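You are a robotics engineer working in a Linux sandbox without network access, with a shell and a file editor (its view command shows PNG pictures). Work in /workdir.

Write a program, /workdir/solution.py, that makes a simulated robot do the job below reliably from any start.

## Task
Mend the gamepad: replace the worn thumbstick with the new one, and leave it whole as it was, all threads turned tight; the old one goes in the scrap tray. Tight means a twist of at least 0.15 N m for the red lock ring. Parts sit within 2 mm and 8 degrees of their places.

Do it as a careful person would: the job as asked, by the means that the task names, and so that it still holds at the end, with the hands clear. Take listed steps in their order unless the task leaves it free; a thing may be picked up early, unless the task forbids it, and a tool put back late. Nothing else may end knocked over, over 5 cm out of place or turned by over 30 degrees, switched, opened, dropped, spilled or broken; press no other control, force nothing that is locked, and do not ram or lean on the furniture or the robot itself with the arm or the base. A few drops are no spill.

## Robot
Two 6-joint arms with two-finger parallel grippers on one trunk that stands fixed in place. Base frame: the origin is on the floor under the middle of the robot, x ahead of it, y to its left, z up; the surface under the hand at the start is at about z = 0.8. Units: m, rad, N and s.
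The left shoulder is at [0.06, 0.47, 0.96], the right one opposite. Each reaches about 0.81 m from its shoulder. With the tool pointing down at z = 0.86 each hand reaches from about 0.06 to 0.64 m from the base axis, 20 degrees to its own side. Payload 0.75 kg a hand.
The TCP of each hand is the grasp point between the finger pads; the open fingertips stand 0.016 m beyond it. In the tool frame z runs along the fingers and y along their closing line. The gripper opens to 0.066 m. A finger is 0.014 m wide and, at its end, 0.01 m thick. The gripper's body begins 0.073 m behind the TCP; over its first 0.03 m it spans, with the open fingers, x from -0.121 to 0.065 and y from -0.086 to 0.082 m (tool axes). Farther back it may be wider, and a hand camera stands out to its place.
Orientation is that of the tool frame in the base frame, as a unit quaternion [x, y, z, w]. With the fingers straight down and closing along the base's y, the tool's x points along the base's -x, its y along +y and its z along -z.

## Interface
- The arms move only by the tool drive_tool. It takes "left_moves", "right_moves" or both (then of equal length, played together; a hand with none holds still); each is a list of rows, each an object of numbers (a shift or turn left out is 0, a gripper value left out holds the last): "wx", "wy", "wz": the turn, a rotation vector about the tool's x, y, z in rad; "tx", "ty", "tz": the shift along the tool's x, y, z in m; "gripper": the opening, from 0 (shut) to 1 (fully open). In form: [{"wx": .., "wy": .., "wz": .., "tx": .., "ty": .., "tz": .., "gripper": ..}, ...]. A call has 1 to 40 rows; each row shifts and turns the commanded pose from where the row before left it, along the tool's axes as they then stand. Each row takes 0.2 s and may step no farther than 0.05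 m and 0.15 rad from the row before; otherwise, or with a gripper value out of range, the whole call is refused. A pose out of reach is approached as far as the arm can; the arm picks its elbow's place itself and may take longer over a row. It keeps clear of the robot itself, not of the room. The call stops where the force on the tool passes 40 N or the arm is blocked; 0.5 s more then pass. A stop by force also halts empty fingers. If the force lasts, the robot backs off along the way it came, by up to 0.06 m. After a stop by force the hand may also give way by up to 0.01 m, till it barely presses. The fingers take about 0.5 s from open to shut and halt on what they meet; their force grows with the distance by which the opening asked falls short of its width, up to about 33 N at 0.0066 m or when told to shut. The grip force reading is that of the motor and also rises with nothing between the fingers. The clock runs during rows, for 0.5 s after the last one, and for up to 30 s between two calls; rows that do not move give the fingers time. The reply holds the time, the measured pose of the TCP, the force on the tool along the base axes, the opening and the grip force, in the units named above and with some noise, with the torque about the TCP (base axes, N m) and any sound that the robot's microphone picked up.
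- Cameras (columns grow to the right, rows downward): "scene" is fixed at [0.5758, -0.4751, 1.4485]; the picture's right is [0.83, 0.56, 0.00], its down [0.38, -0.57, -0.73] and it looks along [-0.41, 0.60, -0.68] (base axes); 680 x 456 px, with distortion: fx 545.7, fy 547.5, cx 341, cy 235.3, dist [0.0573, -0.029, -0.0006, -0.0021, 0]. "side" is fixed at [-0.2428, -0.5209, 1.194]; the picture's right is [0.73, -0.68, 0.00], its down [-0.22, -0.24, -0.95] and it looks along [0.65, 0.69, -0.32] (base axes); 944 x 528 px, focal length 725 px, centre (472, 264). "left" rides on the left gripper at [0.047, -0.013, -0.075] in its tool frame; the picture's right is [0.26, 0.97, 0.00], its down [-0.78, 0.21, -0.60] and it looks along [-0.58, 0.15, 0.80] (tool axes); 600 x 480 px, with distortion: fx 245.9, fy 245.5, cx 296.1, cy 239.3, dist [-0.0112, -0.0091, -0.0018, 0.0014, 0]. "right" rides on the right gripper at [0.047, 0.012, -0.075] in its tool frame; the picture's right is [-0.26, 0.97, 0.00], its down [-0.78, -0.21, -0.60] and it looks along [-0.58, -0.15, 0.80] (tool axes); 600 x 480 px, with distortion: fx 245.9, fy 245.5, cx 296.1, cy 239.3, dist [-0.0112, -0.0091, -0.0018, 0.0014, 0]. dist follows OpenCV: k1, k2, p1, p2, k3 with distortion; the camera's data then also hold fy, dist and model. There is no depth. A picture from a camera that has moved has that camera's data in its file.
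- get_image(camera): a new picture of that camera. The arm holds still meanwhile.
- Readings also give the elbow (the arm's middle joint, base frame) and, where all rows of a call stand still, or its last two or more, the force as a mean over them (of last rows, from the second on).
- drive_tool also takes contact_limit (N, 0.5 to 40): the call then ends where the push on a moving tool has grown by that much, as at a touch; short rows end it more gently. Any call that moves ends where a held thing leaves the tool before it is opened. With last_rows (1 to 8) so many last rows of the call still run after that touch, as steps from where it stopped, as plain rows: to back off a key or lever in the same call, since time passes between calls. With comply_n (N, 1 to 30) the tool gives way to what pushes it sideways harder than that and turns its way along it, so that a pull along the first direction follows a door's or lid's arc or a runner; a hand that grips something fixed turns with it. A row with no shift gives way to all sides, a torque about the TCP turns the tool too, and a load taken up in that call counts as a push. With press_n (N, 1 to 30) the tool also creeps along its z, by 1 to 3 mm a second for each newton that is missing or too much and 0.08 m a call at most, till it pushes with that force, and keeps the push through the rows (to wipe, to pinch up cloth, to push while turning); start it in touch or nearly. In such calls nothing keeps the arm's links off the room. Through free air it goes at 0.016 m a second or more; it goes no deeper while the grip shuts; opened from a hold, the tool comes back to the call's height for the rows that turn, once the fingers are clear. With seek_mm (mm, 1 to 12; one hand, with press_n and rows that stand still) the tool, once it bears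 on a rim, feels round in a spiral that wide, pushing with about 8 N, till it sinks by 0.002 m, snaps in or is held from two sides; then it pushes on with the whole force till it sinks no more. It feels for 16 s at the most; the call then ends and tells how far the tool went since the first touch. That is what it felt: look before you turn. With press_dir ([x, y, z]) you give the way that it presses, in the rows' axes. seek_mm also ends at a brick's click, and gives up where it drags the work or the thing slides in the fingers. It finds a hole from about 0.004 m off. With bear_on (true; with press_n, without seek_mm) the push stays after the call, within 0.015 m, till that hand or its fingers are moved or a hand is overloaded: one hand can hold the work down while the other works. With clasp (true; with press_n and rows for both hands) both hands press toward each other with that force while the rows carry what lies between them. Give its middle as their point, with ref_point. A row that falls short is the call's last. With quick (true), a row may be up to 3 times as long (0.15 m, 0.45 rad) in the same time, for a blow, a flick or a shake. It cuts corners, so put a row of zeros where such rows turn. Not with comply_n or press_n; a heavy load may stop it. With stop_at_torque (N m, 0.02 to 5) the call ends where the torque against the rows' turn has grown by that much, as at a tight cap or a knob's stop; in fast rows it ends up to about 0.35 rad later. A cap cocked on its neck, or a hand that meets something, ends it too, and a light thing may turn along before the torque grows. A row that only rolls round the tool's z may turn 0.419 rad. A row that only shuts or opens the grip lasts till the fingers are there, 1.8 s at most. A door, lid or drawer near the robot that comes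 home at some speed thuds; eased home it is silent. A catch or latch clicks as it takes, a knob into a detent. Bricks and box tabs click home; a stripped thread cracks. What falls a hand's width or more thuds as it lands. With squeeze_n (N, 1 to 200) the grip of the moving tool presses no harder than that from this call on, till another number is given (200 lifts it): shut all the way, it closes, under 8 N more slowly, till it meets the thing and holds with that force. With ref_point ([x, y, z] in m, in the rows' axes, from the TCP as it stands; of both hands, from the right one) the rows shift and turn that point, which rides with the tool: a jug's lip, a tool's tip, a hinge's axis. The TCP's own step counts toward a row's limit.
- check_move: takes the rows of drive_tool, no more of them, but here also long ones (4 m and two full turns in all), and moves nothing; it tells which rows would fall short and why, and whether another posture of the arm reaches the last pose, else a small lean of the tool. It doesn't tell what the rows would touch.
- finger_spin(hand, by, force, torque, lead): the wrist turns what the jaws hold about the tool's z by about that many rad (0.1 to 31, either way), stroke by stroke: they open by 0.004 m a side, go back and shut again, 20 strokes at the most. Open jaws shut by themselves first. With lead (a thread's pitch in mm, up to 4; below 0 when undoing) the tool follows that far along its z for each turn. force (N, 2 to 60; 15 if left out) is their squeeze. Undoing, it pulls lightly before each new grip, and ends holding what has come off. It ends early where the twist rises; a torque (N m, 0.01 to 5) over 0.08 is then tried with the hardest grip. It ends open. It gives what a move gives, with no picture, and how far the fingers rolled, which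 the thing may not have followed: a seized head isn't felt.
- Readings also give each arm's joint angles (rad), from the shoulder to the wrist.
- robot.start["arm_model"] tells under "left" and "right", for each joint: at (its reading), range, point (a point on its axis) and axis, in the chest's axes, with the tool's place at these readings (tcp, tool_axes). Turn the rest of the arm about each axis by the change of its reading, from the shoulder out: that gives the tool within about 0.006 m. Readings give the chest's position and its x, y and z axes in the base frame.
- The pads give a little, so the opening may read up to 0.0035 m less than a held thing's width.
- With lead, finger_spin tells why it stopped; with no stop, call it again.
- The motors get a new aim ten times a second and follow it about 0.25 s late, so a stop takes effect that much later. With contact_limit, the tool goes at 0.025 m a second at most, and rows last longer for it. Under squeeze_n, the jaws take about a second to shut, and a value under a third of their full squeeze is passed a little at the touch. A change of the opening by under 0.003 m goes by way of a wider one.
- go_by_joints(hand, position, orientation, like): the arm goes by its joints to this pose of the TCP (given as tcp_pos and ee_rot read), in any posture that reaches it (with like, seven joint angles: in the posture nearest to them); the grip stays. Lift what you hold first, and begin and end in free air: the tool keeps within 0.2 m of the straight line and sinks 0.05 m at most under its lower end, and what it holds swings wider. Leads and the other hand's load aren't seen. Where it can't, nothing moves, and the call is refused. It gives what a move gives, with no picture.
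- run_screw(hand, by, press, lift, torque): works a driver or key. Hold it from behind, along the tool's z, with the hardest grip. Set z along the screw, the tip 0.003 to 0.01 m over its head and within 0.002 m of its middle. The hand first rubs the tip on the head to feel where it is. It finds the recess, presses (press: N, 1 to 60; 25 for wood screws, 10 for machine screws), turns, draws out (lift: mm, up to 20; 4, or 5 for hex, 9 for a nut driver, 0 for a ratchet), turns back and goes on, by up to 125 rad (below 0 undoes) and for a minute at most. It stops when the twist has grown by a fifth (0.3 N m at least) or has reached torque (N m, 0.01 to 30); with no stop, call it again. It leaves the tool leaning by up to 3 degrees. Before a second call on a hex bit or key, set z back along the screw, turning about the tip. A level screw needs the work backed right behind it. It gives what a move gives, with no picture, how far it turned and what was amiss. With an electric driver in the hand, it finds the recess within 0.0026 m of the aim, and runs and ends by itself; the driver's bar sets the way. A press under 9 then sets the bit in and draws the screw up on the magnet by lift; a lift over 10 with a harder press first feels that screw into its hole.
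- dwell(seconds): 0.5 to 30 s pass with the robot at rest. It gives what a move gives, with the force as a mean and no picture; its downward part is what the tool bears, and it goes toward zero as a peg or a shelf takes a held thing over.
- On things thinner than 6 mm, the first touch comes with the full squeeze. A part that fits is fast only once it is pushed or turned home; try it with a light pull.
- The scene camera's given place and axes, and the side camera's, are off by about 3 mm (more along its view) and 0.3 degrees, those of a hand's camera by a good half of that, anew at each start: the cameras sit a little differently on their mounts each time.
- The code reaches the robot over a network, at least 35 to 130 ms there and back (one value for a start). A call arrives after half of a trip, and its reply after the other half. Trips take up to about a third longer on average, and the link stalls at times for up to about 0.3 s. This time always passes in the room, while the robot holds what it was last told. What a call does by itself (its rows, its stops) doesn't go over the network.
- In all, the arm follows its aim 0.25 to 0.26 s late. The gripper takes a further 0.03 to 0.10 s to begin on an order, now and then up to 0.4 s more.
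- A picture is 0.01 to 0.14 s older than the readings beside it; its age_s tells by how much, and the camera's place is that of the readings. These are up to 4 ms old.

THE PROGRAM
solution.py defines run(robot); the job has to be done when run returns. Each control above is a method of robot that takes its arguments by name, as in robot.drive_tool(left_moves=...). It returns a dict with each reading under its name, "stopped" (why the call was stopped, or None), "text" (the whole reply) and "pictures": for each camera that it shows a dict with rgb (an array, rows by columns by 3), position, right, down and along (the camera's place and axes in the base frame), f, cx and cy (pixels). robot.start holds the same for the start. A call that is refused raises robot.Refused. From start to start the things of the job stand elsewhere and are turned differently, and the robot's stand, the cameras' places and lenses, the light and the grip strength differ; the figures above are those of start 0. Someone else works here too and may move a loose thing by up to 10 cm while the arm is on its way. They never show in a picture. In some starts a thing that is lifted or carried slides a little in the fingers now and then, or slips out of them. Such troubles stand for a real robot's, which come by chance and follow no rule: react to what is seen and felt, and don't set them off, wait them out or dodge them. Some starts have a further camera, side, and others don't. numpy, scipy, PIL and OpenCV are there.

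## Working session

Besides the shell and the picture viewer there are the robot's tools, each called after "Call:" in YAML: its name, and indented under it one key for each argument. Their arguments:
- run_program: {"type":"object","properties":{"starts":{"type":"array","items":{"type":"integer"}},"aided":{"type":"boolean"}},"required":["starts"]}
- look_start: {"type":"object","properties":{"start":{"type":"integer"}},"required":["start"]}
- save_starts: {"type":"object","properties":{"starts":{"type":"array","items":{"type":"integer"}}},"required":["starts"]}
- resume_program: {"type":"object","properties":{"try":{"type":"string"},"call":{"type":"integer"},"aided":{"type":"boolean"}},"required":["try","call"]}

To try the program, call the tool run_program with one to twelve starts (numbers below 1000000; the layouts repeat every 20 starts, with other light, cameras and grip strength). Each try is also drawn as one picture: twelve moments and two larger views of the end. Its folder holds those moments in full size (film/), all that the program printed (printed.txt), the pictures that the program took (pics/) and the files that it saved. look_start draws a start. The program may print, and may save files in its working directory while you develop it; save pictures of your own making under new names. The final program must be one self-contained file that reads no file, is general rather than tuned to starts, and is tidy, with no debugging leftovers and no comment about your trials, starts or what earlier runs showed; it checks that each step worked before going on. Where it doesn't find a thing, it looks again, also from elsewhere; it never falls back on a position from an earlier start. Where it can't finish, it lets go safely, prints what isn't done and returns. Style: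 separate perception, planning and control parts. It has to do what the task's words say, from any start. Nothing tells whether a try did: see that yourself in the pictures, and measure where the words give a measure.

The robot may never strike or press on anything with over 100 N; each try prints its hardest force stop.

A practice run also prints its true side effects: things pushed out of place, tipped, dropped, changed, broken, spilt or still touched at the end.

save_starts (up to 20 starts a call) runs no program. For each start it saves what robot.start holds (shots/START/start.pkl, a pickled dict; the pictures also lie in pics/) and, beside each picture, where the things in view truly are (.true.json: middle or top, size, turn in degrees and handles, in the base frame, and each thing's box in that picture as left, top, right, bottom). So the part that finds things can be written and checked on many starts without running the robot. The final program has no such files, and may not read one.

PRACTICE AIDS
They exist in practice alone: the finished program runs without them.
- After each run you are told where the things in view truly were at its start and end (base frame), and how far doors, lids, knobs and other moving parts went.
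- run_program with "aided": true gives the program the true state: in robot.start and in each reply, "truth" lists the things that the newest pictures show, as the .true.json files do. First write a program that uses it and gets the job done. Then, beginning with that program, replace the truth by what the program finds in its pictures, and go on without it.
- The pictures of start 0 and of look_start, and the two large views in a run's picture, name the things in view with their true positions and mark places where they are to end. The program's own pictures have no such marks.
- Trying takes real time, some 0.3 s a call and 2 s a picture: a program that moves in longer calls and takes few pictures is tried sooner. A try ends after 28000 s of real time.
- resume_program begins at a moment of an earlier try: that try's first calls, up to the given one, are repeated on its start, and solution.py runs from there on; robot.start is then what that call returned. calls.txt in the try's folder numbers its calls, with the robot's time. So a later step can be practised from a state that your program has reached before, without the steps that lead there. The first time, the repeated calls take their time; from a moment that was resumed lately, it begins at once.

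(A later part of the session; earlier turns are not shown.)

```bash
cd /workdir; cat src/c_perception.py
```

```text
# ======================================================================================
# Perception
# ======================================================================================

Edges = namedtuple("Edges", "points pixels normals steps weights")
Fit = namedtuple("Fit", "pose quality count")
TALLEST = 126.0           # what is assumed to stand where nothing has been seen


class View:
    """An undistorted picture and its camera's pose. Bodies are (solids, pose) pairs."""

    def __init__(self, picture, pose):
        self.focal = np.array([picture["f"], picture.get("fy", picture["f"])], float)
        self.centre = np.array([picture["cx"], picture["cy"]], float)
        self.size = np.array(picture["rgb"].shape[1::-1])
        lens = np.diag(np.r_[self.focal, 1])
        lens[:2, 2] = self.centre
        maps = cv2.initUndistortRectifyMap(lens, np.array(picture.get("dist", np.zeros(5)), float), None, lens,
                                           tuple(map(int, self.size)), cv2.CV_32FC1)
        self.rgb = cv2.remap(np.ascontiguousarray(picture["rgb"]), *maps, cv2.INTER_CUBIC, borderMode=cv2.BORDER_REPLICATE)
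        source = np.dstack(maps)
        self.valid = ((source > 2) & (source < self.size - 3)).all(-1).astype(np.uint8)
        self.clear = self.valid.copy()
        self.pose, self.fingers = pose, []
        self.develop(1.0)

    def develop(self, gains):
        self.image = tone(self.rgb * np.float32(gains))
        self.soft = cv2.GaussianBlur(self.image, (0, 0), 1.5)

    def balance(self):
        """Evens out exposure and colour cast, so that the table about the gamepad gets the colour WOOD."""
        points = lattice(np.arange(-110, 200, 4), np.arange(-280, 300, 4), [0]).reshape(-1, 3)
        colours = self.sample(self.rgb, self.pixels(points[self.shows(points)]))
        tones = tone(colours)
        woody = colours[(tones[:, 0] > 90) & (tones[:, 2] > 10) & (abs(tones[:, 1] - 0.4 * tones[:, 2]) < 0.8 * tones[:, 2])]
        if len(woody) > 150:
            self.develop(np.array(WOOD) / np.median(woody, 0))

    def add_fingers(self, bodies):
        """Takes note of the fingers, given in the camera's frame, that hide part of the picture."""
        self.fingers = bodies
        self.clear = self.valid & ~self.silhouette([(solids, self.pose @ pose) for solids, pose in bodies], 3)

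    def project(self, local):
        return local[..., :2] / np.maximum(local[..., 2:], 1.0) * self.focal + self.centre

    def pixels(self, points):
        return self.project(place(inv(self.pose), points))

    def rays(self, pixels):
        return np.concatenate([(pixels - self.centre) / self.focal, np.ones(pixels.shape[:-1] + (1,))], -1)

    @staticmethod
    def sample(layer, pixels):
        """A layer's values at any array of pixels; zero outside the picture."""
        flat = np.clip(pixels, -9999, 9999).astype(np.float32).reshape(-1, 2)
        rows = np.pad(flat, ((0, -len(flat) % 1024), (0, 0))).reshape(-1, 1024, 2)
        values = cv2.remap(layer, rows, None, cv2.INTER_LINEAR).reshape((-1,) + layer.shape[2:])
        return values[:len(flat)].reshape(pixels.shape[:-1] + layer.shape[2:])

    def shows(self, points):
        return self.sample(self.clear, self.pixels(points)) > 0

    def silhouette(self, bodies, margin=0):
        mask = np.zeros_like(self.valid)
        for solids, pose in bodies:
            for solid in solids:
                local = place(inv(self.pose) @ pose, solid.points)
                if (local[:, 2] > 5).sum() > 2:
                    hull = cv2.convexHull(self.project(local[local[:, 2] > 5]).round().astype(np.int32))
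                    cv2.fillConvexPoly(mask, hull, 1)
        return cv2.dilate(mask, np.ones((2 * margin + 1,) * 2, np.uint8))

    def cast(self, bodies, pixels, ground):
        """For each pixel the depth, the colour and the running number of the nearest solid."""
        rays = self.rays(pixels)
        depth, label = np.full(len(rays), np.inf), np.full(len(rays), -1)
        colour = np.tile(tone(ground), (len(rays), 1))
        local = [(solids, inv(self.pose) @ pose) for solids, pose in bodies] + self.fingers
        for number, (solid, pose) in enumerate((solid, pose) for solids, pose in local for solid in solids):
            corners = self.project(place(pose, solid.points))
            near = np.flatnonzero(((pixels >= corners.min(0)) & (pixels <= corners.max(0))).all(1))
            if len(near):
                met = solid.depth(-pose[:3, 3] @ pose[:3, :3], rays[near] @ pose[:3, :3])
                front = met < depth[near]
                depth[near[front]], label[near[front]], colour[near[front]] = met[front], number, solid.colour
        return depth, colour, label


def outline(view, solids, pose, others, ground):
    """Points on the visible outlines of the solids, with the step in colour expected across each."""
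    seen_as, found = inv(view.pose) @ pose, []
    for number, solid in enumerate(solids):
        for loop, outward in solid.loops if solid.weight else ():
            local = place(seen_as, loop)
            if local[:, 2].min() < 5:
                continue
            corners = view.project(local)
            start = cv2.convexHull(corners.astype(np.float32), returnPoints=False)[:, 0]
            end = np.roll(start, -1)
            sides = corners[end] - corners[start]
            run = np.r_[0, np.cumsum(norm(sides, axis=1) + 1e-9)]
            count = int(np.clip(run[-1] / 3, 8, 1000))
            side, share = np.divmod(np.interp((np.arange(count) + 0.5) * run[-1] / count, run, np.arange(len(run))), 1)
            side = side.astype(int)
            first, last = start[side], end[side]
            share = share * local[first, 2] / (share * local[first, 2] + (1 - share) * local[last, 2])
            points = loop[first] + share[:, None] * (loop[last] - loop[first])
            normals = outward * sides[side, ::-1] * (1, -1) / np.diff(run)[side, None]
            found.append(np.c_[points, normals, np.full(count, number), np.full(count, solid.weight)])
    found = np.vstack(found) if found else np.zeros((0, 7))
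    local = place(seen_as, found[:, :3])
    pixels, normals, count = view.project(local), found[:, 3:5], len(found)
    if not count:
        return Edges(*np.zeros((5, 0, 3)))
    depth, colour, label = view.cast([(solids, pose), *others],
                                     np.vstack([pixels - 0.7 * normals, pixels + 1.5 * normals]), ground)
    steps = colour[count:] - colour[:count]
    keep = (label[:count] == found[:, 5]) & (depth[count:] > local[:, 2] - 3) & (norm(np.nan_to_num(steps), axis=1) > 40)
    keep &= view.sample(view.valid, pixels) > 0
    return Edges(found[keep, :3], pixels[keep], normals[keep], steps[keep], found[keep, 6])


def match(view, edges, reach):
    """Where the picture has each expected edge, within reach pixels, and how clear it is there."""
    offsets = np.arange(-reach - 1, reach + 1.01, 0.5)
    across = edges.pixels[:, None] + offsets[:, None] * edges.normals[:, None]
    along = 0.7 * edges.normals[:, None, ::-1] * (1, -1)
    contrast = norm(edges.steps, axis=1, keepdims=True)
    colours = (view.sample(view.image, across + along) + view.sample(view.image, across - along)) / 2
    profile = (colours * edges.steps[:, None]).sum(-1) / contrast ** 2
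    slope = (profile[:, 3:] + profile[:, 2:-1] - profile[:, 1:-2] - profile[:, :-3]) / 2
    before, here, after, at = slope[:, :-2], slope[:, 1:-1], slope[:, 2:], offsets[2:-3] + 0.25
    score = (np.minimum(here, 0.5) * np.exp(-0.5 * (at / reach) ** 2) + 0.01 * here) * (here >= np.maximum(before, after))
    best = np.arange(len(score)), score.argmax(1)
    bend = np.minimum(before[best] - 2 * here[best] + after[best], -1e-6)
    offset = at[best[1]] + 0.5 * np.clip(0.5 * (before[best] - after[best]) / bend, -0.5, 0.5)
    clarity = np.clip((here[best] - 0.05) / 0.1, 0, 1) * (score[best] > 0)
    return edges.pixels + offset[:, None] * edges.normals, clarity


def fit(views, solids, pose, spread, others=(), pivot=None, reach=6, ground=WOOD):
    """Moves a thing until its outlines lie on the edges in the views.

    spread holds how far it is likely to shift along and to turn about the axes of pivot. The
    result is the pose as the last view sees it; the other cameras may be off by a millimetre.
    """
    pivot = pose if pivot is None else pivot
    stiffness = 1 / np.r_[spread, np.ones(3 * len(views) - 3), np.full(3, 1e-3)] ** 2
    state = np.zeros(len(stiffness))

    def moved(number):
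        return frame(state[6 + 3 * number:9 + 3 * number]) @ pivot @ twist(state) @ inv(pivot) @ pose

    for width in (reach, (reach + 2) / 2, (reach + 6) / 4, 2, 2):
        found = [(n, view, outline(view, solids, moved(n), others, ground)) for n, view in enumerate(views)]
        found = [(n, view, edges, *match(view, edges, width)) for n, view, edges in found if len(edges.points) > 5]
        if not found:
            return Fit(pose, 0.0, 0)
        for round_ in range(5):
            hessian, pull, hits = np.diag(stiffness), -stiffness * state, []
            for n, view, edges, targets, clarity in found:
                local = place(inv(view.pose) @ moved(n), edges.points)
                miss = ((targets - view.project(local)) * edges.normals).sum(1)
                gain = edges.normals * view.focal / local[:, 2:]
                gain = np.c_[gain, -(gain * local[:, :2]).sum(1) / local[:, 2]] @ view.pose[:3, :3].T
                lever = place(frame(-state[:3]) @ twist(state) @ inv(pivot) @ pose, edges.points)
                slopes = np.zeros((len(miss), len(state)))
                slopes[:, :3], slopes[:, 6 + 3 * n:9 + 3 * n] = gain @ pivot[:3, :3], gain
                slopes[:, 3:6] = np.cross(lever, slopes[:, :3])
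                weights = clarity * edges.weights / (1 + (miss / max(0.5, 0.6 * width / (1 + round_))) ** 2)
                hessian += (slopes.T * weights) @ slopes
                pull += (slopes.T * weights) @ miss
                hits.append(clarity * (abs(miss) < 1))
            state += np.linalg.solve(hessian, pull)
    hits = np.concatenate(hits)
    return Fit(moved(len(views) - 1), hits.mean(), len(hits))


def likeness(image, colour):
    """How much each pixel looks like a colour, from 0 to 1; strong colours may be paler or deeper."""
    wanted = tone(colour)
    strength = norm(wanted[1:])
    if strength < 20:
        return np.exp(-0.5 * (((image[..., 0] - wanted[0]) / 70) ** 2 + (norm(image[..., 1:], axis=-1) / 35) ** 2))
    along = image[..., 1:] @ wanted[1:] / strength
    aside = image[..., 1:] @ (wanted[2], -wanted[1]) / strength
    return np.clip(along / strength / 0.4 - 0.7, 0, 1) * np.exp(-0.5 * (np.arctan2(aside, along) / 0.3) ** 2)


def spots(views, thing, grid, count):
    """The places in an x, y, z grid where the views agree best on a patch of the thing's colour."""
    total, seen = np.zeros(grid.shape[:3]), np.zeros(grid.shape[:3])
    for view in views:
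        pixels = view.pixels(grid)
        total += view.sample(np.float32(likeness(view.soft, thing.colour) * view.clear), pixels)
        seen += view.sample(view.clear, pixels)
    size = thing.radius / norm(grid[1, 0, 0] - grid[0, 0, 0])
    mean = total / (seen + 0.5)
    score = ndimage.gaussian_filter(mean, (size / 2, size / 2, 0)) - ndimage.gaussian_filter(mean, (size * 1.5, size * 1.5, 0))
    peaks = (score == ndimage.maximum_filter(score, (int(2 * size), int(2 * size), 99))) & (score > 0.03)
    return grid[peaks][np.argsort(-score[peaks])[:count]]


def resemblance(view, solids, pose, shifts, others, ground):
    """The correlation between the picture and the thing, for each shift of its pose."""
    corners = view.pixels(place(pose, np.vstack([solid.points for solid in solids])))
    low, high = corners.min(0), corners.max(0)
    pixels = (low + (high - low) * lattice(*[np.linspace(-0.1, 1.1, 16)] * 2)).reshape(-1, 2)
    depth, colour, label = view.cast([(solids, pose), *others], pixels, ground)
    own = (label >= 0) & (label < len(solids))
    if own.sum() < 20:
        return np.zeros(len(shifts))
    keep = ndimage.binary_dilation(own.reshape(16, 16), iterations=2).ravel() & np.isfinite(colour[:, 0])
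    points = place(view.pose, view.rays(pixels) * np.where(own, depth, depth[own].max())[:, None])
    pixels = view.pixels(points[keep] + shifts[:, None])
    weight = view.sample(view.clear, pixels)[..., None].astype(np.float32)
    telling = np.sqrt(colour[keep].std(0) + 1)
    pair = [(layer - (layer * weight).sum(1, keepdims=True) / (weight.sum(1, keepdims=True) + 1e-6)) * weight * telling
            for layer in (view.sample(view.soft, pixels), colour[keep][None])]
    scale = np.sqrt((pair[0] ** 2).sum((1, 2)) * (pair[1] ** 2).sum((1, 2))) + 1e-6
    return (pair[0] * pair[1]).sum((1, 2)) / scale * np.minimum(1, weight.mean((1, 2)) / 0.7)


def search(views, thing, spot, stances, span, others=(), ground=WOOD):
    """The score and the pose of the thing's best match within span of a spot, first coarsely, then finely."""
    step = min(9.0, span[0] / 2, thing.radius / 2.5)
    for _ in range(2):
        shifts = lattice(*[step * np.arange(-(reach // step), reach // step + 1) for reach in span]).reshape(-1, 3)
        found = []
        for stance in stances:
            pose = frame(spot) @ stance @ frame(-thing.mark)
            scores = np.mean([resemblance(view, thing.solids, pose, shifts, others, ground) for view in views], 0)
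            scores -= place(pose, thing.points)[:, 2].min() + shifts[:, 2] < -5
            found.append((scores.max(), spot + shifts[scores.argmax()], stance))
        score, spot, stance = max(found, key=lambda item: item[0])
        stances = turn(Z, np.arange(-12, 13, 4) * DEG) @ stance if len(thing.stances) > 1 else [stance]
        span, step = np.minimum(span, 1.51 * step), step / 2
    return score, frame(spot) @ stance @ frame(-thing.mark)


def best_views(views, point, count):
    """Up to count views that show a point, the sharpest last."""
    around = point + 12 * np.array([[1, 0, 0], [-1, 0, 0], [0, 1, 0], [0, -1, 0]])
    return sorted((view for view in views if view.shows(around).all()),
                  key=lambda view: view.focal[0] / norm(view.pose[:3, 3] - point))[-count:]


def find(views, thing, centre, reach, others=(), ground=WOOD):
    """Looks for a thing within reach of a point of the table; returns its fit, or None."""
    step = thing.radius / 4
    grid = lattice(*[np.arange(c - reach - 3 * thing.radius, c + reach + 3 * thing.radius, step) for c in centre[:2]], thing.levels)
    spread = (4, 4, 3, 0.15, 0.15, 0.3) if len(thing.levels) > 1 else (6, 6, 0.3, 0.002, 0.002, 0.3)
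    best, least = None, 1.1
    for spot in spots(views, thing, grid, 4):
        showing = best_views(views, spot, 4)
        if showing and abs(spot[:2] - centre[:2]).max() < reach + thing.radius and least < 1.35:
            score, pose = search(showing, thing, spot, thing.stances, thing.span, others, ground)
            found = fit(showing, thing.solids, pose, spread, others, frame(place(pose, thing.points.mean(0))), 5, ground)
            trace("note", "find", thing.name, score, found.quality, found.pose)
            if score + found.quality > least:
                best, least = found, score + found.quality
    return best


def carve(views, grid, known):
    """Heights over a floor grid, and which of its cells are bare table.

    A point is empty if a view looks through it onto the table, onto one of the known bodies
    or, for points above them, onto the pink block or the orange tray.
    """
    levels = np.arange(0, TALLEST, 6.0)
    points = grid[:, :, None] + levels[:, None] * UP
    empty, bare = np.zeros(points.shape[:3], bool), np.zeros(grid.shape[:2], bool)
    for view in views:
        chroma = view.soft[..., 1:] - tone(WOOD)[1:]
        wood = np.uint8((norm(chroma, axis=-1) < 13) & (view.soft[..., 0] > 110))
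        wood = cv2.morphologyEx(wood, cv2.MORPH_OPEN, np.ones((5, 5), np.uint8))
        floor = np.select([wood | view.silhouette(known, 3) > 0, likeness(view.soft, PINK) > 0.5, likeness(view.soft, ORANGE) > 0.5],
                          [0, BLOCK_HEIGHT, TRAY_HEIGHT], 255).astype(np.uint8)
        floor = cv2.morphologyEx(floor, cv2.MORPH_OPEN, np.ones((5, 5), np.uint8))
        empty |= 255 - view.sample((255 - floor) * view.clear, view.pixels(points)) <= levels
        bare |= view.sample(wood * view.clear, view.pixels(grid)) > 0
    table = cv2.fillConvexPoly(np.zeros(bare.shape, np.uint8), cv2.convexHull(cv2.findNonZero(np.uint8(bare))), 1)
    standing, heights = ndimage.binary_erosion(table, iterations=5), np.zeros(bare.shape)
    for number, level in enumerate(levels):
        standing &= ~empty[..., number]
        heights[standing] = level + 3
        standing = ndimage.maximum_filter(standing, 3)
    return heights, bare & ndimage.binary_erosion(table, iterations=8)
```

```bash
cd /workdir; cat src/d_planning.py src/e_control.py src/f_job.py
```

```text
# ======================================================================================
# Planning
# ======================================================================================

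JOINTS = [0, 1, 3, 4, 5, 6]       # the readings of the joints that move
FULL_OPENING = 66.3
DOWN = turn(Y, np.pi)             # the tool with its fingers straight down
FINGERTIP = np.array([3.5, 0.0, 16.0])
LINK_MASSES = np.array([0, 0.5, 1.0, 0.3, 0.5, 0.6, 0.3])   # rough shares, at the joints and the tool


def skin(boxes, spacing):
    """Points all over the faces of boxes given as (x0, x1, y0, y1, z0, z1)."""
    points = []
    for limits in np.reshape(boxes, (-1, 3, 2)):
        grid = lattice(*[np.linspace(low, high, int((high - low) / spacing) + 2) for low, high in limits])
        points.append(grid[((grid == limits[:, 0]) | (grid == limits[:, 1])).any(-1)])
    return np.vstack(points)


PALM = skin([(-36, 36, -76, 76, -102, -72), (-112, -30, -25, 25, -138, -85),
             (30, 65, -28, 28, -95, -68), (-35, 35, -35, 35, -215, -100)], 18)
FINGER = np.vstack([skin([(-2, 9, 0, 4, 11, 16), (-5, 11, 0, 7, 3, 11), (-8, 13, 0, 11, -6, 3)], 5),
                    skin([(-12, 16, 0, 16, -16, -6), (-18, 19, 0, 22, -28, -16), (-27, 33, 0, 25, -72, -28)], 12)])


def hand_points(opening):
    finger = FINGER + (0, opening / 2, 0)
    return np.vstack([PALM, finger, finger * (1, -1, 1)])


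class Linkage:
    """An arm's ideal chain, as the motors read it, and a calibration of where it truly is."""

    # Likely sizes of the errors: the base's pose, the joints' zeros, their sag, the tool's place.
    ERRORS = np.r_[8, 8, 4, 0.002, 0.002, 0.01, [0.03] * 3, [0.06] * 3, 1e-6, 2e-5, 3e-5, 1e-4, 1e-4, 1e-6, 2, 2, 2]

    def __init__(self, start, side):
        model = start["arm_model"][side]
        at, point = np.array(model["at"])[JOINTS], 1e3 * np.array(model["point"])[JOINTS]
        self.root = from_axes(start["chest position"], start["chest axes"]) @ frame(point[1])
        self.limits = np.array(model["range"])[JOINTS]
        self.sense = np.sign(model["axis"][0][2])
        self.upper = (point[2] - point[1]) @ (turn(Z, self.sense * at[0]) @ turn(Y, at[1]))[:3, :3]
        self.fore, self.hand = norm(point[4] - point[2]), norm(1e3 * np.array(model["tcp"]) - point[4])
        self.start_pose = self.root @ frame(-point[1]) @ from_axes(model["tcp"], model["tool_axes"])
        self.base, self.errors = np.eye(4), np.zeros(len(self.ERRORS))

    def links(self, q):
        """The frames of the six joints and of the tool, in the robot's base frame."""
        steps = (turn(Z, self.sense * q[..., 0]), turn(Y, q[..., 1]), frame(self.upper) @ turn(Y, q[..., 2]),
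                 frame(self.fore * UP) @ turn(Z, self.sense * q[..., 3]), turn(Y, q[..., 4]),
                 turn(Z, self.sense * q[..., 5]), frame(self.hand * UP))
        frames = [self.root]
        for step in steps:
            frames.append(frames[-1] @ step)
        return np.stack(frames[1:], -3)

    def axes(self, links):
        return np.stack([links[..., j, :3, Y] if j in (1, 2, 4) else self.sense * links[..., j, :3, Z] for j in range(6)], -2)

    def jacobian(self, q):
        links = self.links(q)
        axes = self.axes(links)
        return np.vstack([np.cross(axes, links[6, :3, 3] - links[:6, :3, 3]).T, axes.T])

    def read_pose(self, q):
        return self.links(q)[..., 6, :, :]

    def read_joints(self, pose, q):
        """Coarsely read joint angles, sharpened with the pose that was read beside them."""
        own, weights = self.read_pose(q), np.repeat([6e-3, 1.0], 3)
        miss = np.r_[pose[:3, 3] - own[:3, 3], untwist(pose @ inv(own))[3:]] * weights
        slopes = self.jacobian(q) * weights[:, None]
        return q + np.linalg.solve(slopes.T @ slopes + 0.05 * np.eye(6), slopes.T @ miss)

    def slack(self, q):
        """How far the true joints lie from their readings: a fixed part and sag under the weight."""
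        links = self.links(q)
        levers = links[..., None, :, :3, 3] - links[..., :6, None, :3, 3]
        moments = (levers * np.triu(np.tile(LINK_MASSES, (6, 1)))[..., None]).sum(-2)
        return self.errors[6:12] + self.errors[12:18] * (self.axes(links) * np.cross(UP, moments)).sum(-1)

    def true_links(self, q):
        links = twist(self.errors) @ self.base @ self.links(q + self.slack(q))
        links[..., 6, :, :] = links[..., 6, :, :] @ frame(self.errors[18:])
        return links

    def pose(self, q):
        """Where the tool truly is in the world."""
        return self.true_links(q)[..., 6, :, :]

    def solve(self, pose):
        """The readings at which the tool has a world pose, with the elbow up and the wrist unflipped."""
        local = inv(twist(self.errors) @ self.base @ self.root) @ pose @ frame(-self.errors[18:])
        wrist = place(local, -self.hand * UP)
        upper, crook = norm(self.upper), np.arctan2(self.upper[0], self.upper[2])
        bend = np.arccos(np.clip(((wrist ** 2).sum(-1) - upper ** 2 - self.fore ** 2) / (2 * upper * self.fore), -1, 1))
        swing = np.arctan2(wrist[..., 1], wrist[..., 0])
        pitch = np.arctan2(norm(wrist[..., :2], axis=-1), wrist[..., 2]) - crook \
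            - np.arctan2(self.fore * np.sin(bend), upper + self.fore * np.cos(bend))
        rest = turn(Y, -pitch - bend - crook) @ turn(Z, -swing) @ local
        q = np.stack([self.sense * swing, pitch, bend + crook, self.sense * np.arctan2(rest[..., 1, 2], rest[..., 0, 2]),
                      slant(rest), self.sense * np.arctan2(rest[..., 2, 1], -rest[..., 2, 0])], -1)
        return q - self.slack(q - self.slack(q - self.errors[6:12]))

    def strain(self, pose):
        """How awkward the arm's posture is at a pose; infinite where it is out of reach."""
        q = self.solve(pose)
        margin = np.minimum(q - self.limits[:, 0], self.limits[:, 1] - q).min(-1)
        bend = q[..., 2] + self.errors[8] - np.arctan2(self.upper[0], self.upper[2])
        cost = 2 * np.maximum(0, 0.6 - bend) + np.maximum(0, 0.5 - q[..., 4]) + np.maximum(0, 0.4 - margin) \
            + 0.2 * np.maximum(0, abs(q[..., 3]) - 1.2)
        return np.where((margin > 0.12) & (bend > 0.25) & (q[..., 4] > 0.25), cost, np.inf)

    def surface(self, q, points):
        """World points on the hand, given in the tool frame, and along the underside of the forearm."""
        links = self.true_links(q)
        share = np.linspace(0, 1, 12)[:, None]
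        forearm = links[..., 2, None, :3, 3] * (1 - share) + links[..., 4, None, :3, 3] * share - 40 * UP
        return np.concatenate([place(links[..., 6, :, :], points), forearm], -2)

    def calibrate(self, sightings):
        """Fits the errors to pairs of readings and tool poses seen against the gamepad."""
        q, seen = (np.array(column) for column in zip(*sightings))
        corners = box((-45, 45), (-75, 75), (15, 45))

        def misses(scaled):
            self.errors = scaled * self.ERRORS
            return np.r_[(place(self.pose(q) @ inv(seen), corners) - corners).ravel() / 0.8, scaled]

        return 0.8 * abs(misses(least_squares(misses, self.errors / self.ERRORS).x)[:-len(self.ERRORS)]).max()


def tool_poses(point, leans=(0, 12, 24, 36, 48, 60, 70)):
    """Tool poses at a point, leaning every way and turned every way about the fingers."""
    lean, way, spin = np.array([(lean * DEG, way, spin) for lean in leans
                                for way in circle(12 if lean else 1) for spin in circle(12)]).T
    return frame(point) @ turn(Z, way) @ turn(Y, lean) @ turn(Z, spin - way) @ DOWN


def lean_of(pose):
    return np.pi - slant(pose)


class Room:
    """What stands on the table, as heights over a grid, and the distance to it from any point."""

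    STEP = 3.0
    LOW, HIGH = np.array([-270.0, -450.0, 0.0]), np.array([330.0, 420.0, 180.0])

    def __init__(self):
        self.axes = [np.arange(low, high, self.STEP) for low, high in zip(self.LOW, self.HIGH)]
        self.floor = lattice(*self.axes[:2], [0.0])[:, :, 0]
        self.heights = np.full(self.floor.shape[:2], TALLEST)
        self.bare = np.zeros(self.heights.shape, bool)
        self.furnish([])

    def cells(self, points):
        index = np.round((points - self.LOW) / self.STEP).astype(int)
        return tuple(np.clip(index[..., i], 0, len(axis) - 1) for i, axis in enumerate(self.axes))

    def furnish(self, bodies):
        """Adds the things of known shape, where they now are, to what was carved."""
        heights = self.heights.astype(np.float32)
        for solids, pose in bodies:
            for solid in solids:
                points, top = place(pose, solid.points), np.zeros_like(heights)
                hull = cv2.convexHull(np.stack(self.cells(points)[1::-1], 1).astype(np.int32))
                heights = np.maximum(heights, cv2.fillConvexPoly(top, hull, points[:, 2].max()))
        self.tops = heights
        self.field = self.STEP * ndimage.distance_transform_edt(self.axes[2] + self.STEP / 2 > heights[..., None])

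    def distance(self, points):
        """The distance of points from the things on the table; the table itself is not counted."""
        return self.field[self.cells(points)] - self.STEP / 2 + np.maximum(0, points[..., 2] - self.HIGH[2])
# ======================================================================================
# Control
# ======================================================================================

JOINT_STIFFNESS = 1e3 * np.array([43, 265, 227, 10.4, 37, 10.4])    # N mm / rad
BLADES = {side: finger_solids(side) for side in (1, -1)}


def as_rows(poses):
    """Rows for drive_tool that lead through the poses, each short enough to be accepted."""
    rows = []
    for here, there in zip(poses, poses[1:]):
        step = untwist(inv(here) @ there)
        count = int(max(norm(step[:3]) / 48, norm(step[3:]) / 0.147)) + 1
        for k in range(count):
            part = untwist(inv(twist(step * k / count)) @ twist(step * (k + 1) / count))
            rows.append(dict(zip(("tx", "ty", "tz", "wx", "wy", "wz"), map(float, part * np.repeat([1e-3, 1], 3)))))
    return rows


class Arm:
    """Moves one arm in the world frame, making up for its soft and sticky joints."""

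    def __init__(self, rig, side):
        self.rig, self.side, self.start = rig, side, rig.robot.start
        self.linkage = Linkage(self.start, side)
        self.read(self.start)
        self.command = self.q.copy()                       # the aim of the motors
        self.bias = np.array([0, -10, 2, 3, -2, 3]) * 1e-3  # how far the aim leads a joint at rest ...
        self.play = np.array([2.5, 12, 6, 1, 2, 2]) * 1e-3  # ... and how much more to get it going
        self.way = np.zeros(6)                             # the side of that play which the aim is on
        self.goal = self.q.copy()
        self.load = np.zeros((0, 3))                       # points of a held thing, in the tool frame
        self.sightings = []
        self.given_mount = inv(self.linkage.start_pose) @ camera_pose(self.start["pictures"][side])
        self.mount = self.given_mount
        self.fit_mount(self.start["pictures"][side])

    # ---- readings and pictures

    def read(self, reply):
        pose = frame(1e3 * np.array(reply[self.side + "_tcp_pos"]), Rotation.from_quat(reply[self.side + "_ee_rot"]).as_matrix())
        self.q = self.linkage.read_joints(pose, np.array(reply[self.side + "_joint angles"])[JOINTS])
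        self.opening = 1e3 * reply[self.side + "_opening"]

    @property
    def pose(self):
        return self.linkage.pose(self.q)

    def fingers(self):
        return [(solids, frame((0, side * self.opening / 2, 0))) for side, solids in BLADES.items()]

    def fit_mount(self, picture):
        """Finds the camera's true place on the hand from the outlines of the fingers."""
        blades = [Solid(place(pose, solid.points), (25, 20, 15) if solid.weight else UNKNOWN, solid.weight)
                  for solids, pose in self.fingers() for solid in solids]
        found = fit([View(picture, self.given_mount)], blades, np.eye(4), (2, 2, 2, 0.003, 0.003, 0.003),
                    pivot=self.given_mount, reach=12)
        self.mount = inv(found.pose) @ self.given_mount
        return found.quality

    def photograph(self):
        picture = self.rig.robot.get_image(camera=self.side)["pictures"][self.side]
        self.q = self.linkage.read_joints(camera_pose(picture) @ inv(self.given_mount), self.q)
        view = View(picture, self.pose @ self.mount)
        view.add_fingers([(solids, inv(self.mount) @ pose) for solids, pose in self.fingers()])
        view.q = self.q
        trace("view", view, self)
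        return view

    # ---- motion

    def drive(self, rows, **options):
        """Plays rows; returns why they were stopped, if they were."""
        for first in range(0, len(rows), 40):
            stopped = self.rig.drive(**{self.side + "_moves": rows[first:first + 40]}, **options)
            if stopped:
                self.command, self.goal, self.way = self.q.copy(), self.q.copy(), np.zeros(6)
                return stopped
        return None

    def follow(self, path, force=None):
        """Leads the joints along a path. With a force the tool is expected to end pushing on something."""
        path = np.array(path)
        if force is not None:
            path += np.linspace(0, 1, len(path) + 1)[1:, None] ** 2 \
                * (np.array(force) @ self.linkage.jacobian(path[-1])[:3]) / JOINT_STIFFNESS
        commands, before = [self.command], self.q if force is None else self.goal
        for q in path:
            self.way = np.clip(self.way + (q - before) / 1e-3, -1, 1)
            commands.append(q + self.bias + self.play * self.way)
            before = q
        self.command, self.goal = commands[-1], path[-1]
        stopped = self.drive(as_rows(self.linkage.read_pose(np.array(commands))))
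        trace("move", self, force, stopped)
        if stopped:
            raise Trouble(f"the {self.side} arm was stopped ({stopped})")
        if force is None:
            short = self.goal - self.q
            self.bias += 0.6 * short
            self.play = np.clip(self.play + 0.15 * np.clip(short, -0.004, 0.004) * self.way, 5e-4, 0.02)

    def line(self, pose, force=None, pace=20.0):
        """Moves straight to a pose, by pace mm a row."""
        here = self.pose
        step = untwist(inv(here) @ pose)
        count = int(max(norm(step[:3]) / pace, norm(step[3:]) / 0.12)) + 1
        path = self.linkage.solve(np.array([here @ twist(step * (k + 1) / count) for k in range(count)]))
        self.follow(np.unwrap(np.vstack([self.q, path]), axis=0)[1:], force)

    def settle(self, pose, within=0.6, tries=6, pace=20.0):
        """Moves straight to a pose in free air and corrects until the tool is there."""
        for _ in range(tries):
            self.line(pose, pace=pace)
            miss = self.pose[:3, 3] - pose[:3, 3]
            if norm(miss * (1, 1, 0.6)) < within:
                break

    def set_opening(self, width, **options):
        self.drive([{"gripper": float(np.clip(width / FULL_OPENING, 0, 1))}, {"tz": 0.0}], **options)

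    # ---- clearance and travel

    def points(self, opening=None):
        return np.vstack([hand_points(self.opening if opening is None else opening), self.load])

    def clearance(self, q, opening=None):
        """The least distance to the things on the table and to the other arm."""
        points = self.linkage.surface(q, self.points(opening))
        return min(self.rig.room.distance(points).min(), points[..., 2].min() + 20, self.rig.other(self).distance(points))

    def distance(self, points):
        own = self.linkage.surface(self.q, self.points())
        return cKDTree(own).query(points.reshape(-1, 3), distance_upper_bound=60)[0].min() - 4

    def travel(self, pose):
        """Goes to a pose through free air by the joints, in an arc as high as it needs to be."""
        goal, routes = self.linkage.solve(pose), []
        count = int(max(abs(goal - self.q).max() / 0.125, norm(pose[:3, 3] - self.pose[:3, 3]) / 35)) + 2
        share = np.linspace(0, 1, count + 1)[1:, None]
        wanted = min(25, self.clearance(self.q), self.clearance(goal)) - 2
        for arc in (0, 0.05, 0.1, 0.2, 0.35, 0.5):
            even = share if arc == 0 else (1 - np.cos(np.pi * share)) / 2
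            path = self.q + even * (goal - self.q) - arc * np.sin(np.pi * share) * np.eye(6)[1]
            routes.append((self.clearance(path), path))
            if routes[-1][0] >= wanted:
                break
        self.follow(max(routes, key=lambda route: route[0])[1])

    def best_pose(self, poses, costs=0.0, margin=20.0):
        """The reachable and clear pose of least cost, counting the arm's posture and the way there."""
        q = self.linkage.solve(poses)
        costs = costs + self.linkage.strain(poses) + 0.03 * abs(q - self.q).max(-1)
        for index in np.argsort(costs)[:np.isfinite(costs).sum()]:
            if self.clearance(q[index]) >= margin:
                return poses[index]
        raise Trouble(f"the {self.side} arm has no clear way to the place")

    def park(self):
        pose = self.linkage.base @ frame(self.linkage.root[:3, 3] * (1, 0.85, 1) + (180, 0, 90)) @ DOWN
        if norm(pose[:3, 3] - self.pose[:3, 3]) > 40:
            self.travel(pose)


def camera_pose(picture):
    return from_axes(picture["position"], [picture["right"], picture["down"], picture["along"]])


class Rig:
    """Both arms, the room they work in, and what the microphone has picked up."""

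    def __init__(self, robot):
        self.robot, self.room, self.heard = robot, Room(), ""
        self.left, self.right = self.arms = Arm(self, "left"), Arm(self, "right")

    def other(self, arm):
        return self.right if arm is self.left else self.left

    def drive(self, **arguments):
        reply = self.robot.drive_tool(**arguments)
        for arm in self.arms:
            arm.read(reply)
        self.heard += " " + str(reply.get("heard") or "")
        return reply["stopped"]
# ======================================================================================
# The job
# ======================================================================================

TABLE_HEIGHT = 800.0
# From where each hand first looks: a point, the camera's bearing and elevation from it, the distance.
STATIONS = {
    "left": [((0, 80, 0), 90, 70, 230), ((0, 40, 0), 180, 70, 270), ((30, 40, 0), 0, 75, 270), ((10, -30, 0), -90, 70, 190)],
    "right": [((0, -40, 0), -120, 60, 190), ((0, -150, 0), 180, 70, 270), ((0, -170, 0), -90, 75, 240), ((0, -130, 0), 0, 75, 270)]}


class Job:
    def __init__(self, robot):
        self.rig = Rig(robot)
        self.room = self.rig.room
        self.closed_pad = Thing("gamepad", shell_solids() + cover_solids(PAD_TOP) + fixture_solids()[:1], (0, 0, 0), WHITE, 0)
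        self.views = []

    def find_pad(self, view, reach, step, headings, start):
        """Searches one view for the closed gamepad about a pose and fits it."""
        pad = self.closed_pad
        shifts = lattice(*[np.arange(-r, r + 1.0, step) for r in reach], [0.0]).reshape(-1, 3)
        pose = search([view], pad, start[:3, 3], turn(Z, heading(start) + headings), shifts)[1]
        shifts = lattice(*[np.arange(-12, 13, 3.0)] * 2, [0.0]).reshape(-1, 3)
        pose = search([view], pad, pose[:3, 3], turn(Z, heading(pose) + np.arange(-12, 13, 4) * DEG), shifts)[1]
        return pose

    def locate_pad(self):
        pictures = self.rig.robot.start["pictures"]
        for name in ("scene", "side", "left", "right"):
            if name in pictures:
                view = View(pictures[name], camera_pose(pictures[name]))
                pose = self.find_pad(view, (200, 330), 9, circle(18), frame((400, 60, TABLE_HEIGHT)))
                found = fit([view], self.closed_pad.solids, pose, (10, 10, 3, 0.01, 0.01, 0.2))
                if found.quality > 0.5:
                    for arm in self.rig.arms:
                        arm.linkage.base = inv(frame(found.pose[:3, 3]) @ turn(Z, heading(found.pose)))
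                    return
        raise Trouble("the gamepad was not found")

    def look(self, arm, point, bearing, elevation, distance):
        """A picture of a point from about the given direction."""
        self.rig.other(arm).park()
        extra = np.repeat([0, 30, 60, 100], len(tool_poses(point)))
        poses = np.tile(tool_poses(point), (4, 1, 1)) @ frame(-(distance + extra)[:, None] * UP)
        toward = place(poses, arm.mount[:3, 3]) - point
        wish = place(turn(Z, bearing * DEG) @ turn(Y, -elevation * DEG), (1, 0, 0))
        off = np.arccos(np.clip(toward @ wish / norm(toward, axis=1), -1, 1))
        arm.travel(arm.best_pose(poses, 2 * off + 0.5 * lean_of(poses) + extra / 60, 15))
        return arm.photograph()

    def survey(self):
        for arm in (self.rig.right, self.rig.left):
            for point, bearing, elevation, distance in STATIONS[arm.side]:
                view = self.look(arm, point, bearing, elevation, distance)
                pose = self.find_pad(view, (48, 48), 6, np.array([-0.12, 0, 0.12]), np.eye(4)) if len(arm.sightings) < 2 else np.eye(4)
                for reach in (10, 4):
                    found = fit([view], self.closed_pad.solids, pose, (15, 15, 15, 0.1, 0.1, 0.1), reach=reach)
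                    pose = found.pose
                if found.quality > 0.45:
                    arm.sightings.append((view.q, inv(found.pose) @ arm.pose))
                    miss = arm.linkage.calibrate(arm.sightings)
                    trace("note", arm.side, "pad", found.quality, untwist(found.pose) * np.repeat([1, 1e3], 3), "miss", miss)
                self.views.append(view)


def run(robot):
    job = Job(robot)
    trace("job", job)
    job.locate_pad()
    job.survey()
```

```bash
cd /workdir; cat dev/build.py dev/hooks.py dev/dv.py; cat dev/u2.py dev/u7.py dev/u8.py dev/u4.py; ls runs
```

```text
import glob,re,sys,os
def source():
    return '\n\n'.join(open(f).read().strip()+'\n' for f in sorted(glob.glob('/workdir/src/[a-g]_*.py')))
def final():
    return ''.join(l for l in source().splitlines(True) if not re.match(r'\s*trace\(',l))
if __name__=='__main__':
    mode=sys.argv[1] if len(sys.argv)>1 else 'dev'
    open('/workdir/dev/prog.py','w').write(source()+'\n\ndef trace(*a,**k): pass\n')
    if mode=='final': open('/workdir/solution.py','w').write(final())
    if mode=='dev': open('/workdir/solution.py','w').write(source()+'\n\n'+open('/workdir/dev/hooks.py').read().replace('#OPTIONS',' ; '.join(sys.argv[2:])))
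# ---- development hooks (not part of the final program)
import pickle as _pk, time as _tm, traceback as _tb, os as _os, glob as _gl
REPLAY=None; UPTO=0; OFFLINE=False; STOP=None
#OPTIONS
np.set_printoptions(precision=1, suppress=True, linewidth=200)
_run=run
def _pack(r):
    r=dict(r)
    if r.get('pictures'): r['pictures']={k:dict(p,rgb=cv2.imencode('.png',p['rgb'])[1]) for k,p in r['pictures'].items()}
    return r
def _unpack(r):
    r=dict(r)
    if r.get('pictures'): r['pictures']={k:dict(p,rgb=cv2.imdecode(p['rgb'],1)) for k,p in r['pictures'].items()}
    return r
class EndOfLog(BaseException): pass
class Logged:
    def __init__(s,robot,old=None,upto=0):
        s.robot=robot; s.old=old; s.upto=upto; s.n=0; s.truth={}; s.warned=False
        s.Refused=robot.Refused if robot else type('Refused',(Exception,),{})
        s.start=_unpack(old[0][2]) if old else robot.start
        s.log=[('start',{},_pack(s.start))]; s.note(s.start)
    def note(s,r):
        for t in r.get('truth') or []: s.truth[t['name']]=t
        if 'left_tcp_pos' in r: s.last=r
    def __getattr__(s,name):
        def call(**kw):
            s.n+=1
            if s.old and s.n<=s.upto:
                if s.n>=len(s.old): raise EndOfLog()
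                nm,okw,r=s.old[s.n]
                if nm!=name or (okw!=kw and not s.warned and not _same(okw,kw)):
                    s.warned=True; _say('REPLAY DIFFERS at',s.n,nm,name)
                    if nm!=name: raise EndOfLog()
                r=_unpack(r)
            elif s.robot is None: raise EndOfLog()
            else: r=getattr(s.robot,name)(**kw)
            s.log.append((name,kw,_pack(r))); s.note(r)
            if r.get('heard'): _say('HEARD',r['heard'])
            return r
        return call
def _same(a,b):
    if isinstance(a,dict): return a.keys()==b.keys() and all(_same(a[k],b[k]) for k in a)
    if isinstance(a,list): return len(a)==len(b) and all(_same(x,y) for x,y in zip(a,b))
    return abs(a-b)<2e-5 if isinstance(a,float) else a==b
_L=None; _J=None; _OUT=None; _VIEWS=[]; _HOOK=None
def _fmt(x):
    if isinstance(x,(float,np.floating)): return f'{x:.2f}'
    if isinstance(x,np.ndarray) and x.shape==(4,4): return f'{x[:3,3]} h{heading(x)/DEG:.1f} s{slant(x)/DEG:.1f}'
    return str(x)
def _say(*a):
    print(_L.n,*map(_fmt,a),file=_OUT,flush=True)
def trace(kind,*a):
    global _J
    if _HOOK: _HOOK(kind,*a)
    if kind=='job': _J=a[0]
    elif kind=='view': a[0].n=_L.n; a[0].side=a[1].side; a[0].opening=a[1].opening; _VIEWS.append(a[0]) if OFFLINE else None; _say(' pic',a[1].side)
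    elif kind=='move':
        arm,force,stopped=a; P=arm.pose; G=arm.linkage.pose(arm.goal); r=_L.last
        _say('  ',arm.side[0],P[:3,3],f'h{wrapped(heading(P)-np.pi)/DEG:.0f} l{lean_of(P)/DEG:.0f}','err',P[:3,3]-G[:3,3],'' if force is None else f'push{np.array(force)}','F',np.array(r[arm.side+'_ft_force']),f'op{arm.opening:.1f}',stopped or '')
    elif kind=='truth':
        t=_L.truth.get(a[0]); c=_L.start.get('truth') and [x for x in _L.start['truth'] if x['name']=='black oval cover']
        if t and c: _say('TRUTH',a[0],(np.array(t['centre'])-np.r_[c[0]['centre'][:2],.8])*1e3,t['yaw']+90,t['tilt'])
    elif kind=='stage':
        _say('=====',*a)
        if STOP and a[0]==STOP: raise EndOfLog()
    else: _say(*a)
def run(robot):
    global _L,_OUT
    old=_pk.load(open(_gl.glob(f'/workdir/runs/{REPLAY}*/log.pkl')[0] if not REPLAY.endswith('.pkl') else REPLAY,'rb')) if REPLAY else None
    _L=Logged(robot,old,UPTO); _OUT=None if OFFLINE else open('trace.txt','w'); t0=_tm.time(); c0=_tm.process_time()
    try: _run(_L)
    except EndOfLog: pass
    except Exception:
        _tb.print_exc(); _tb.print_exc(file=_OUT) if _OUT else None
    if not OFFLINE:
        _pk.dump(_L.log,open('log.pkl','wb')); print('calls',_L.n,'pics',sum(l[0]=='get_image' for l in _L.log),'real',round(_tm.time()-t0),'cpu',round(_tm.process_time()-c0),'sim',_L.last['t'])
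import sys,pickle,glob,json,time
sys.path.insert(0,'/workdir/dev')
import prog
from prog import *
from vis import tile,save,truth
np.set_printoptions(precision=2, suppress=True, linewidth=190)
def start(i): return pickle.load(open(f'/workdir/shots/{i}/start.pkl','rb'))
def campose(p): return from_axes(p['position'],[p['right'],p['down'],p['along']])
def draw(view,solids,pose,others=(),sc=3,pad=20,gamma=.7,ground=WOOD):
    E=outline(view,solids,pose,others,ground)
    if len(E.points)<3: return view.rgb
    t,q=match(view,E,2); good=(norm(t-E.pixels,axis=1)<1)&(q>.5)
    lo=np.maximum(E.pixels.min(0).astype(int)-pad,0); hi=E.pixels.max(0).astype(int)+pad
    im=view.rgb[lo[1]:hi[1],lo[0]:hi[0]]; im=(255*(im/255.)**gamma).astype(np.uint8); im=cv2.resize(im,None,fx=sc,fy=sc,interpolation=cv2.INTER_CUBIC)
    for u,g in zip(E.pixels,good): cv2.circle(im,tuple(((u-lo+.5)*sc*8-4).astype(int)),8,(0,255,0) if g else (255,0,0),-1,cv2.LINE_AA,3)
    return im
def replay(run,upto=10**9,stop=None,hook=None,quiet=True,src=None):
    """re-runs the current source on a logged try; returns its globals"""
    import build,io,contextlib
    g={'__name__':'sol'}
    code=(src or build.source())+'\n\n'+open('/workdir/dev/hooks.py').read().replace('#OPTIONS',f'REPLAY={run!r}; UPTO={upto}; OFFLINE=True; STOP={stop!r}')
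    exec(compile(code,'sol','exec'),g); g['_HOOK']=hook
    buf=io.StringIO()
    with contextlib.redirect_stdout(buf if quiet else sys.stdout): g['run'](None)
    g['out']=buf.getvalue(); return g
from dv import *
import copy
D={}
for run in sorted(glob.glob('../runs/02[45]_*')):
    name=run.split('/')[-1]; i=int(name.split('start')[1]); g=replay(name); J=g['_J']; S=g['_L'].start; V=[]
    for arm in J.rig.arms:
        L=arm.linkage; print(name,arm.side[0],(L.errors/L.ERRORS).round(1))
        p=S['pictures'][arm.side]; q=L.read_joints(L.start_pose,np.array(S[arm.side+'_joint angles'])[JOINTS])
        v=View(p,L.pose(q)@arm.mount); v.add_fingers([(BLADES[s],inv(arm.mount)@frame((0,s*33,0))) for s in (1,-1)]); v.side=arm.side; V.append(v)
        for w in J.views:
            if w.side==arm.side:
                v=View.__new__(View); v.__dict__=dict(w.__dict__); v.pose=L.pose(w.q)@arm.mount; v.fingers=V[-1].fingers; V.append(v)
    pad=shell_solids()+cover_solids(PAD_TOP)+fixture_solids()[:1]
    for c in ('scene','side'):
        p=S['pictures'][c]; v=View(p,L.base@campose(p)); f=fit([v],pad,np.eye(4),(4,4,4,.005,.005,.005),pivot=v.pose,reach=10); v.pose=inv(f.pose)@v.pose; v.side=c; V.append(v)
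    T={t['name']:t for t in S['truth']}; c=np.r_[T['black oval cover']['centre'][:2],.8]
    for t in T.values():
        if 'centre' in t: t['p']=(np.array(t['centre'])-c)*1e3
    D[i]=(V,T)
pickle.dump(D,open('survey.pkl','wb'))
from dv import *
prog.trace=lambda *a: print('(%.2f %.2f)'%a[3:5],end=' ')
D=pickle.load(open('survey.pkl','rb')); ims=[]
pad,cover,ring,old,new,tray,card=make_things()
for i,(V,T) in D.items():
    for v in V: v.balance()
    V=V[:-1]; oth=[(pad.solids,np.eye(4))]
    for th,nm in ((card,'repair card'),(tray,'scrap tray'),(new,'new thumbstick')):
        t=time.time(); f=find(V,th,np.array([20,-20,0]),300,oth); tr=T[nm]
        if f is None: print(i,nm,'NONE'); continue
        c=place(f.pose,(th.points.min(0)+th.points.max(0))/2); th.pose=f.pose
        print(i,(c-tr['p']).round(1),'yaw',round(heading(f.pose)/DEG),tr['yaw']+90,'tilt',round(slant(f.pose)/DEG),tr['tilt'],'q',round(f.quality,2),f.count,round(time.time()-t,1))
        if th is card: oth.append(th.body)
        if th is new: ims+= ([draw(v,th.solids,th.pose,oth,sc=5,pad=10) for v in best_views(V,c,4)]+[np.zeros((9,9,3),np.uint8)]*4)[:4]
save('../pics/m.png',tile(ims,8,(230,230)))
from dv import *
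D=pickle.load(open('survey.pkl','rb')); ims=[]
pad,cover,ring,old,new,tray,card=make_things()
def tp(t,z=0): return frame([*t['p'][:2],z])@turn(Z,(t['yaw']+90)*DEG)
for i,(V,T) in D.items():
    for v in V: v.balance()
    V=V[:-1]; oth=[(pad.solids,np.eye(4))]; P=tp(T['repair card']); th=card
    grid=lattice(np.arange(-300,350,12.),np.arange(-400,400,12.),[50.]); sp=spots(V,card,grid,3)
    print(i,(sp-place(P,card.mark))[:,:2].round().tolist(),[round(float(resemblance(v,card.solids,P,np.zeros((1,3)),oth,WOOD)[0]),2) for v in V],[V.index(v) for v in best_views(V,sp[0],4)])
    v=V[-1]; ims.append(np.dstack([np.uint8(likeness(v.soft,WHITE)*255)]*3)); v=V[8];ims.append(np.dstack([np.uint8(likeness(v.soft,WHITE)*255)]*3))
save('../pics/m.png',tile(ims,4,(400,300)))
from dv import *
D=pickle.load(open('survey.pkl','rb')); R=Room(); ims=[]
known=[(shell_solids()+cover_solids(PAD_TOP)+fixture_solids(),np.eye(4)),(stick_solids(GREY),frame((0,26,16)))]
for i,(V,T) in D.items():
    t=time.time()
    for v in V: v.balance()
    H,B=carve(V[:-1],R.floor,known); print(i,time.time()-t)
    im=cv2.applyColorMap(np.uint8(np.clip(H*2,0,255)),cv2.COLORMAP_TURBO)[...,::-1].copy(); im[(H==0)&B]=(230,230,230)
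    ims.append(cv2.resize(im[::-1,::-1],None,fx=2,fy=2,interpolation=cv2.INTER_NEAREST))
save('../pics/m.png',tile(ims,3,(580,400),list(D)))
002_start0
003_start0
003_start7
004_start0
005_start0
006_start0
007_start0
008_start0
009_start0
010_start0
011_start0
012_start0
013_start0
014_start0
015_start0
016_start0
017_start0
018_start0
019_start0
020_start0
021_start0
021_start3
022_start0
023_start12
023_start3
024_start15
024_start16
024_start2
024_start9
025_start1
025_start17
025_start19
025_start8
```

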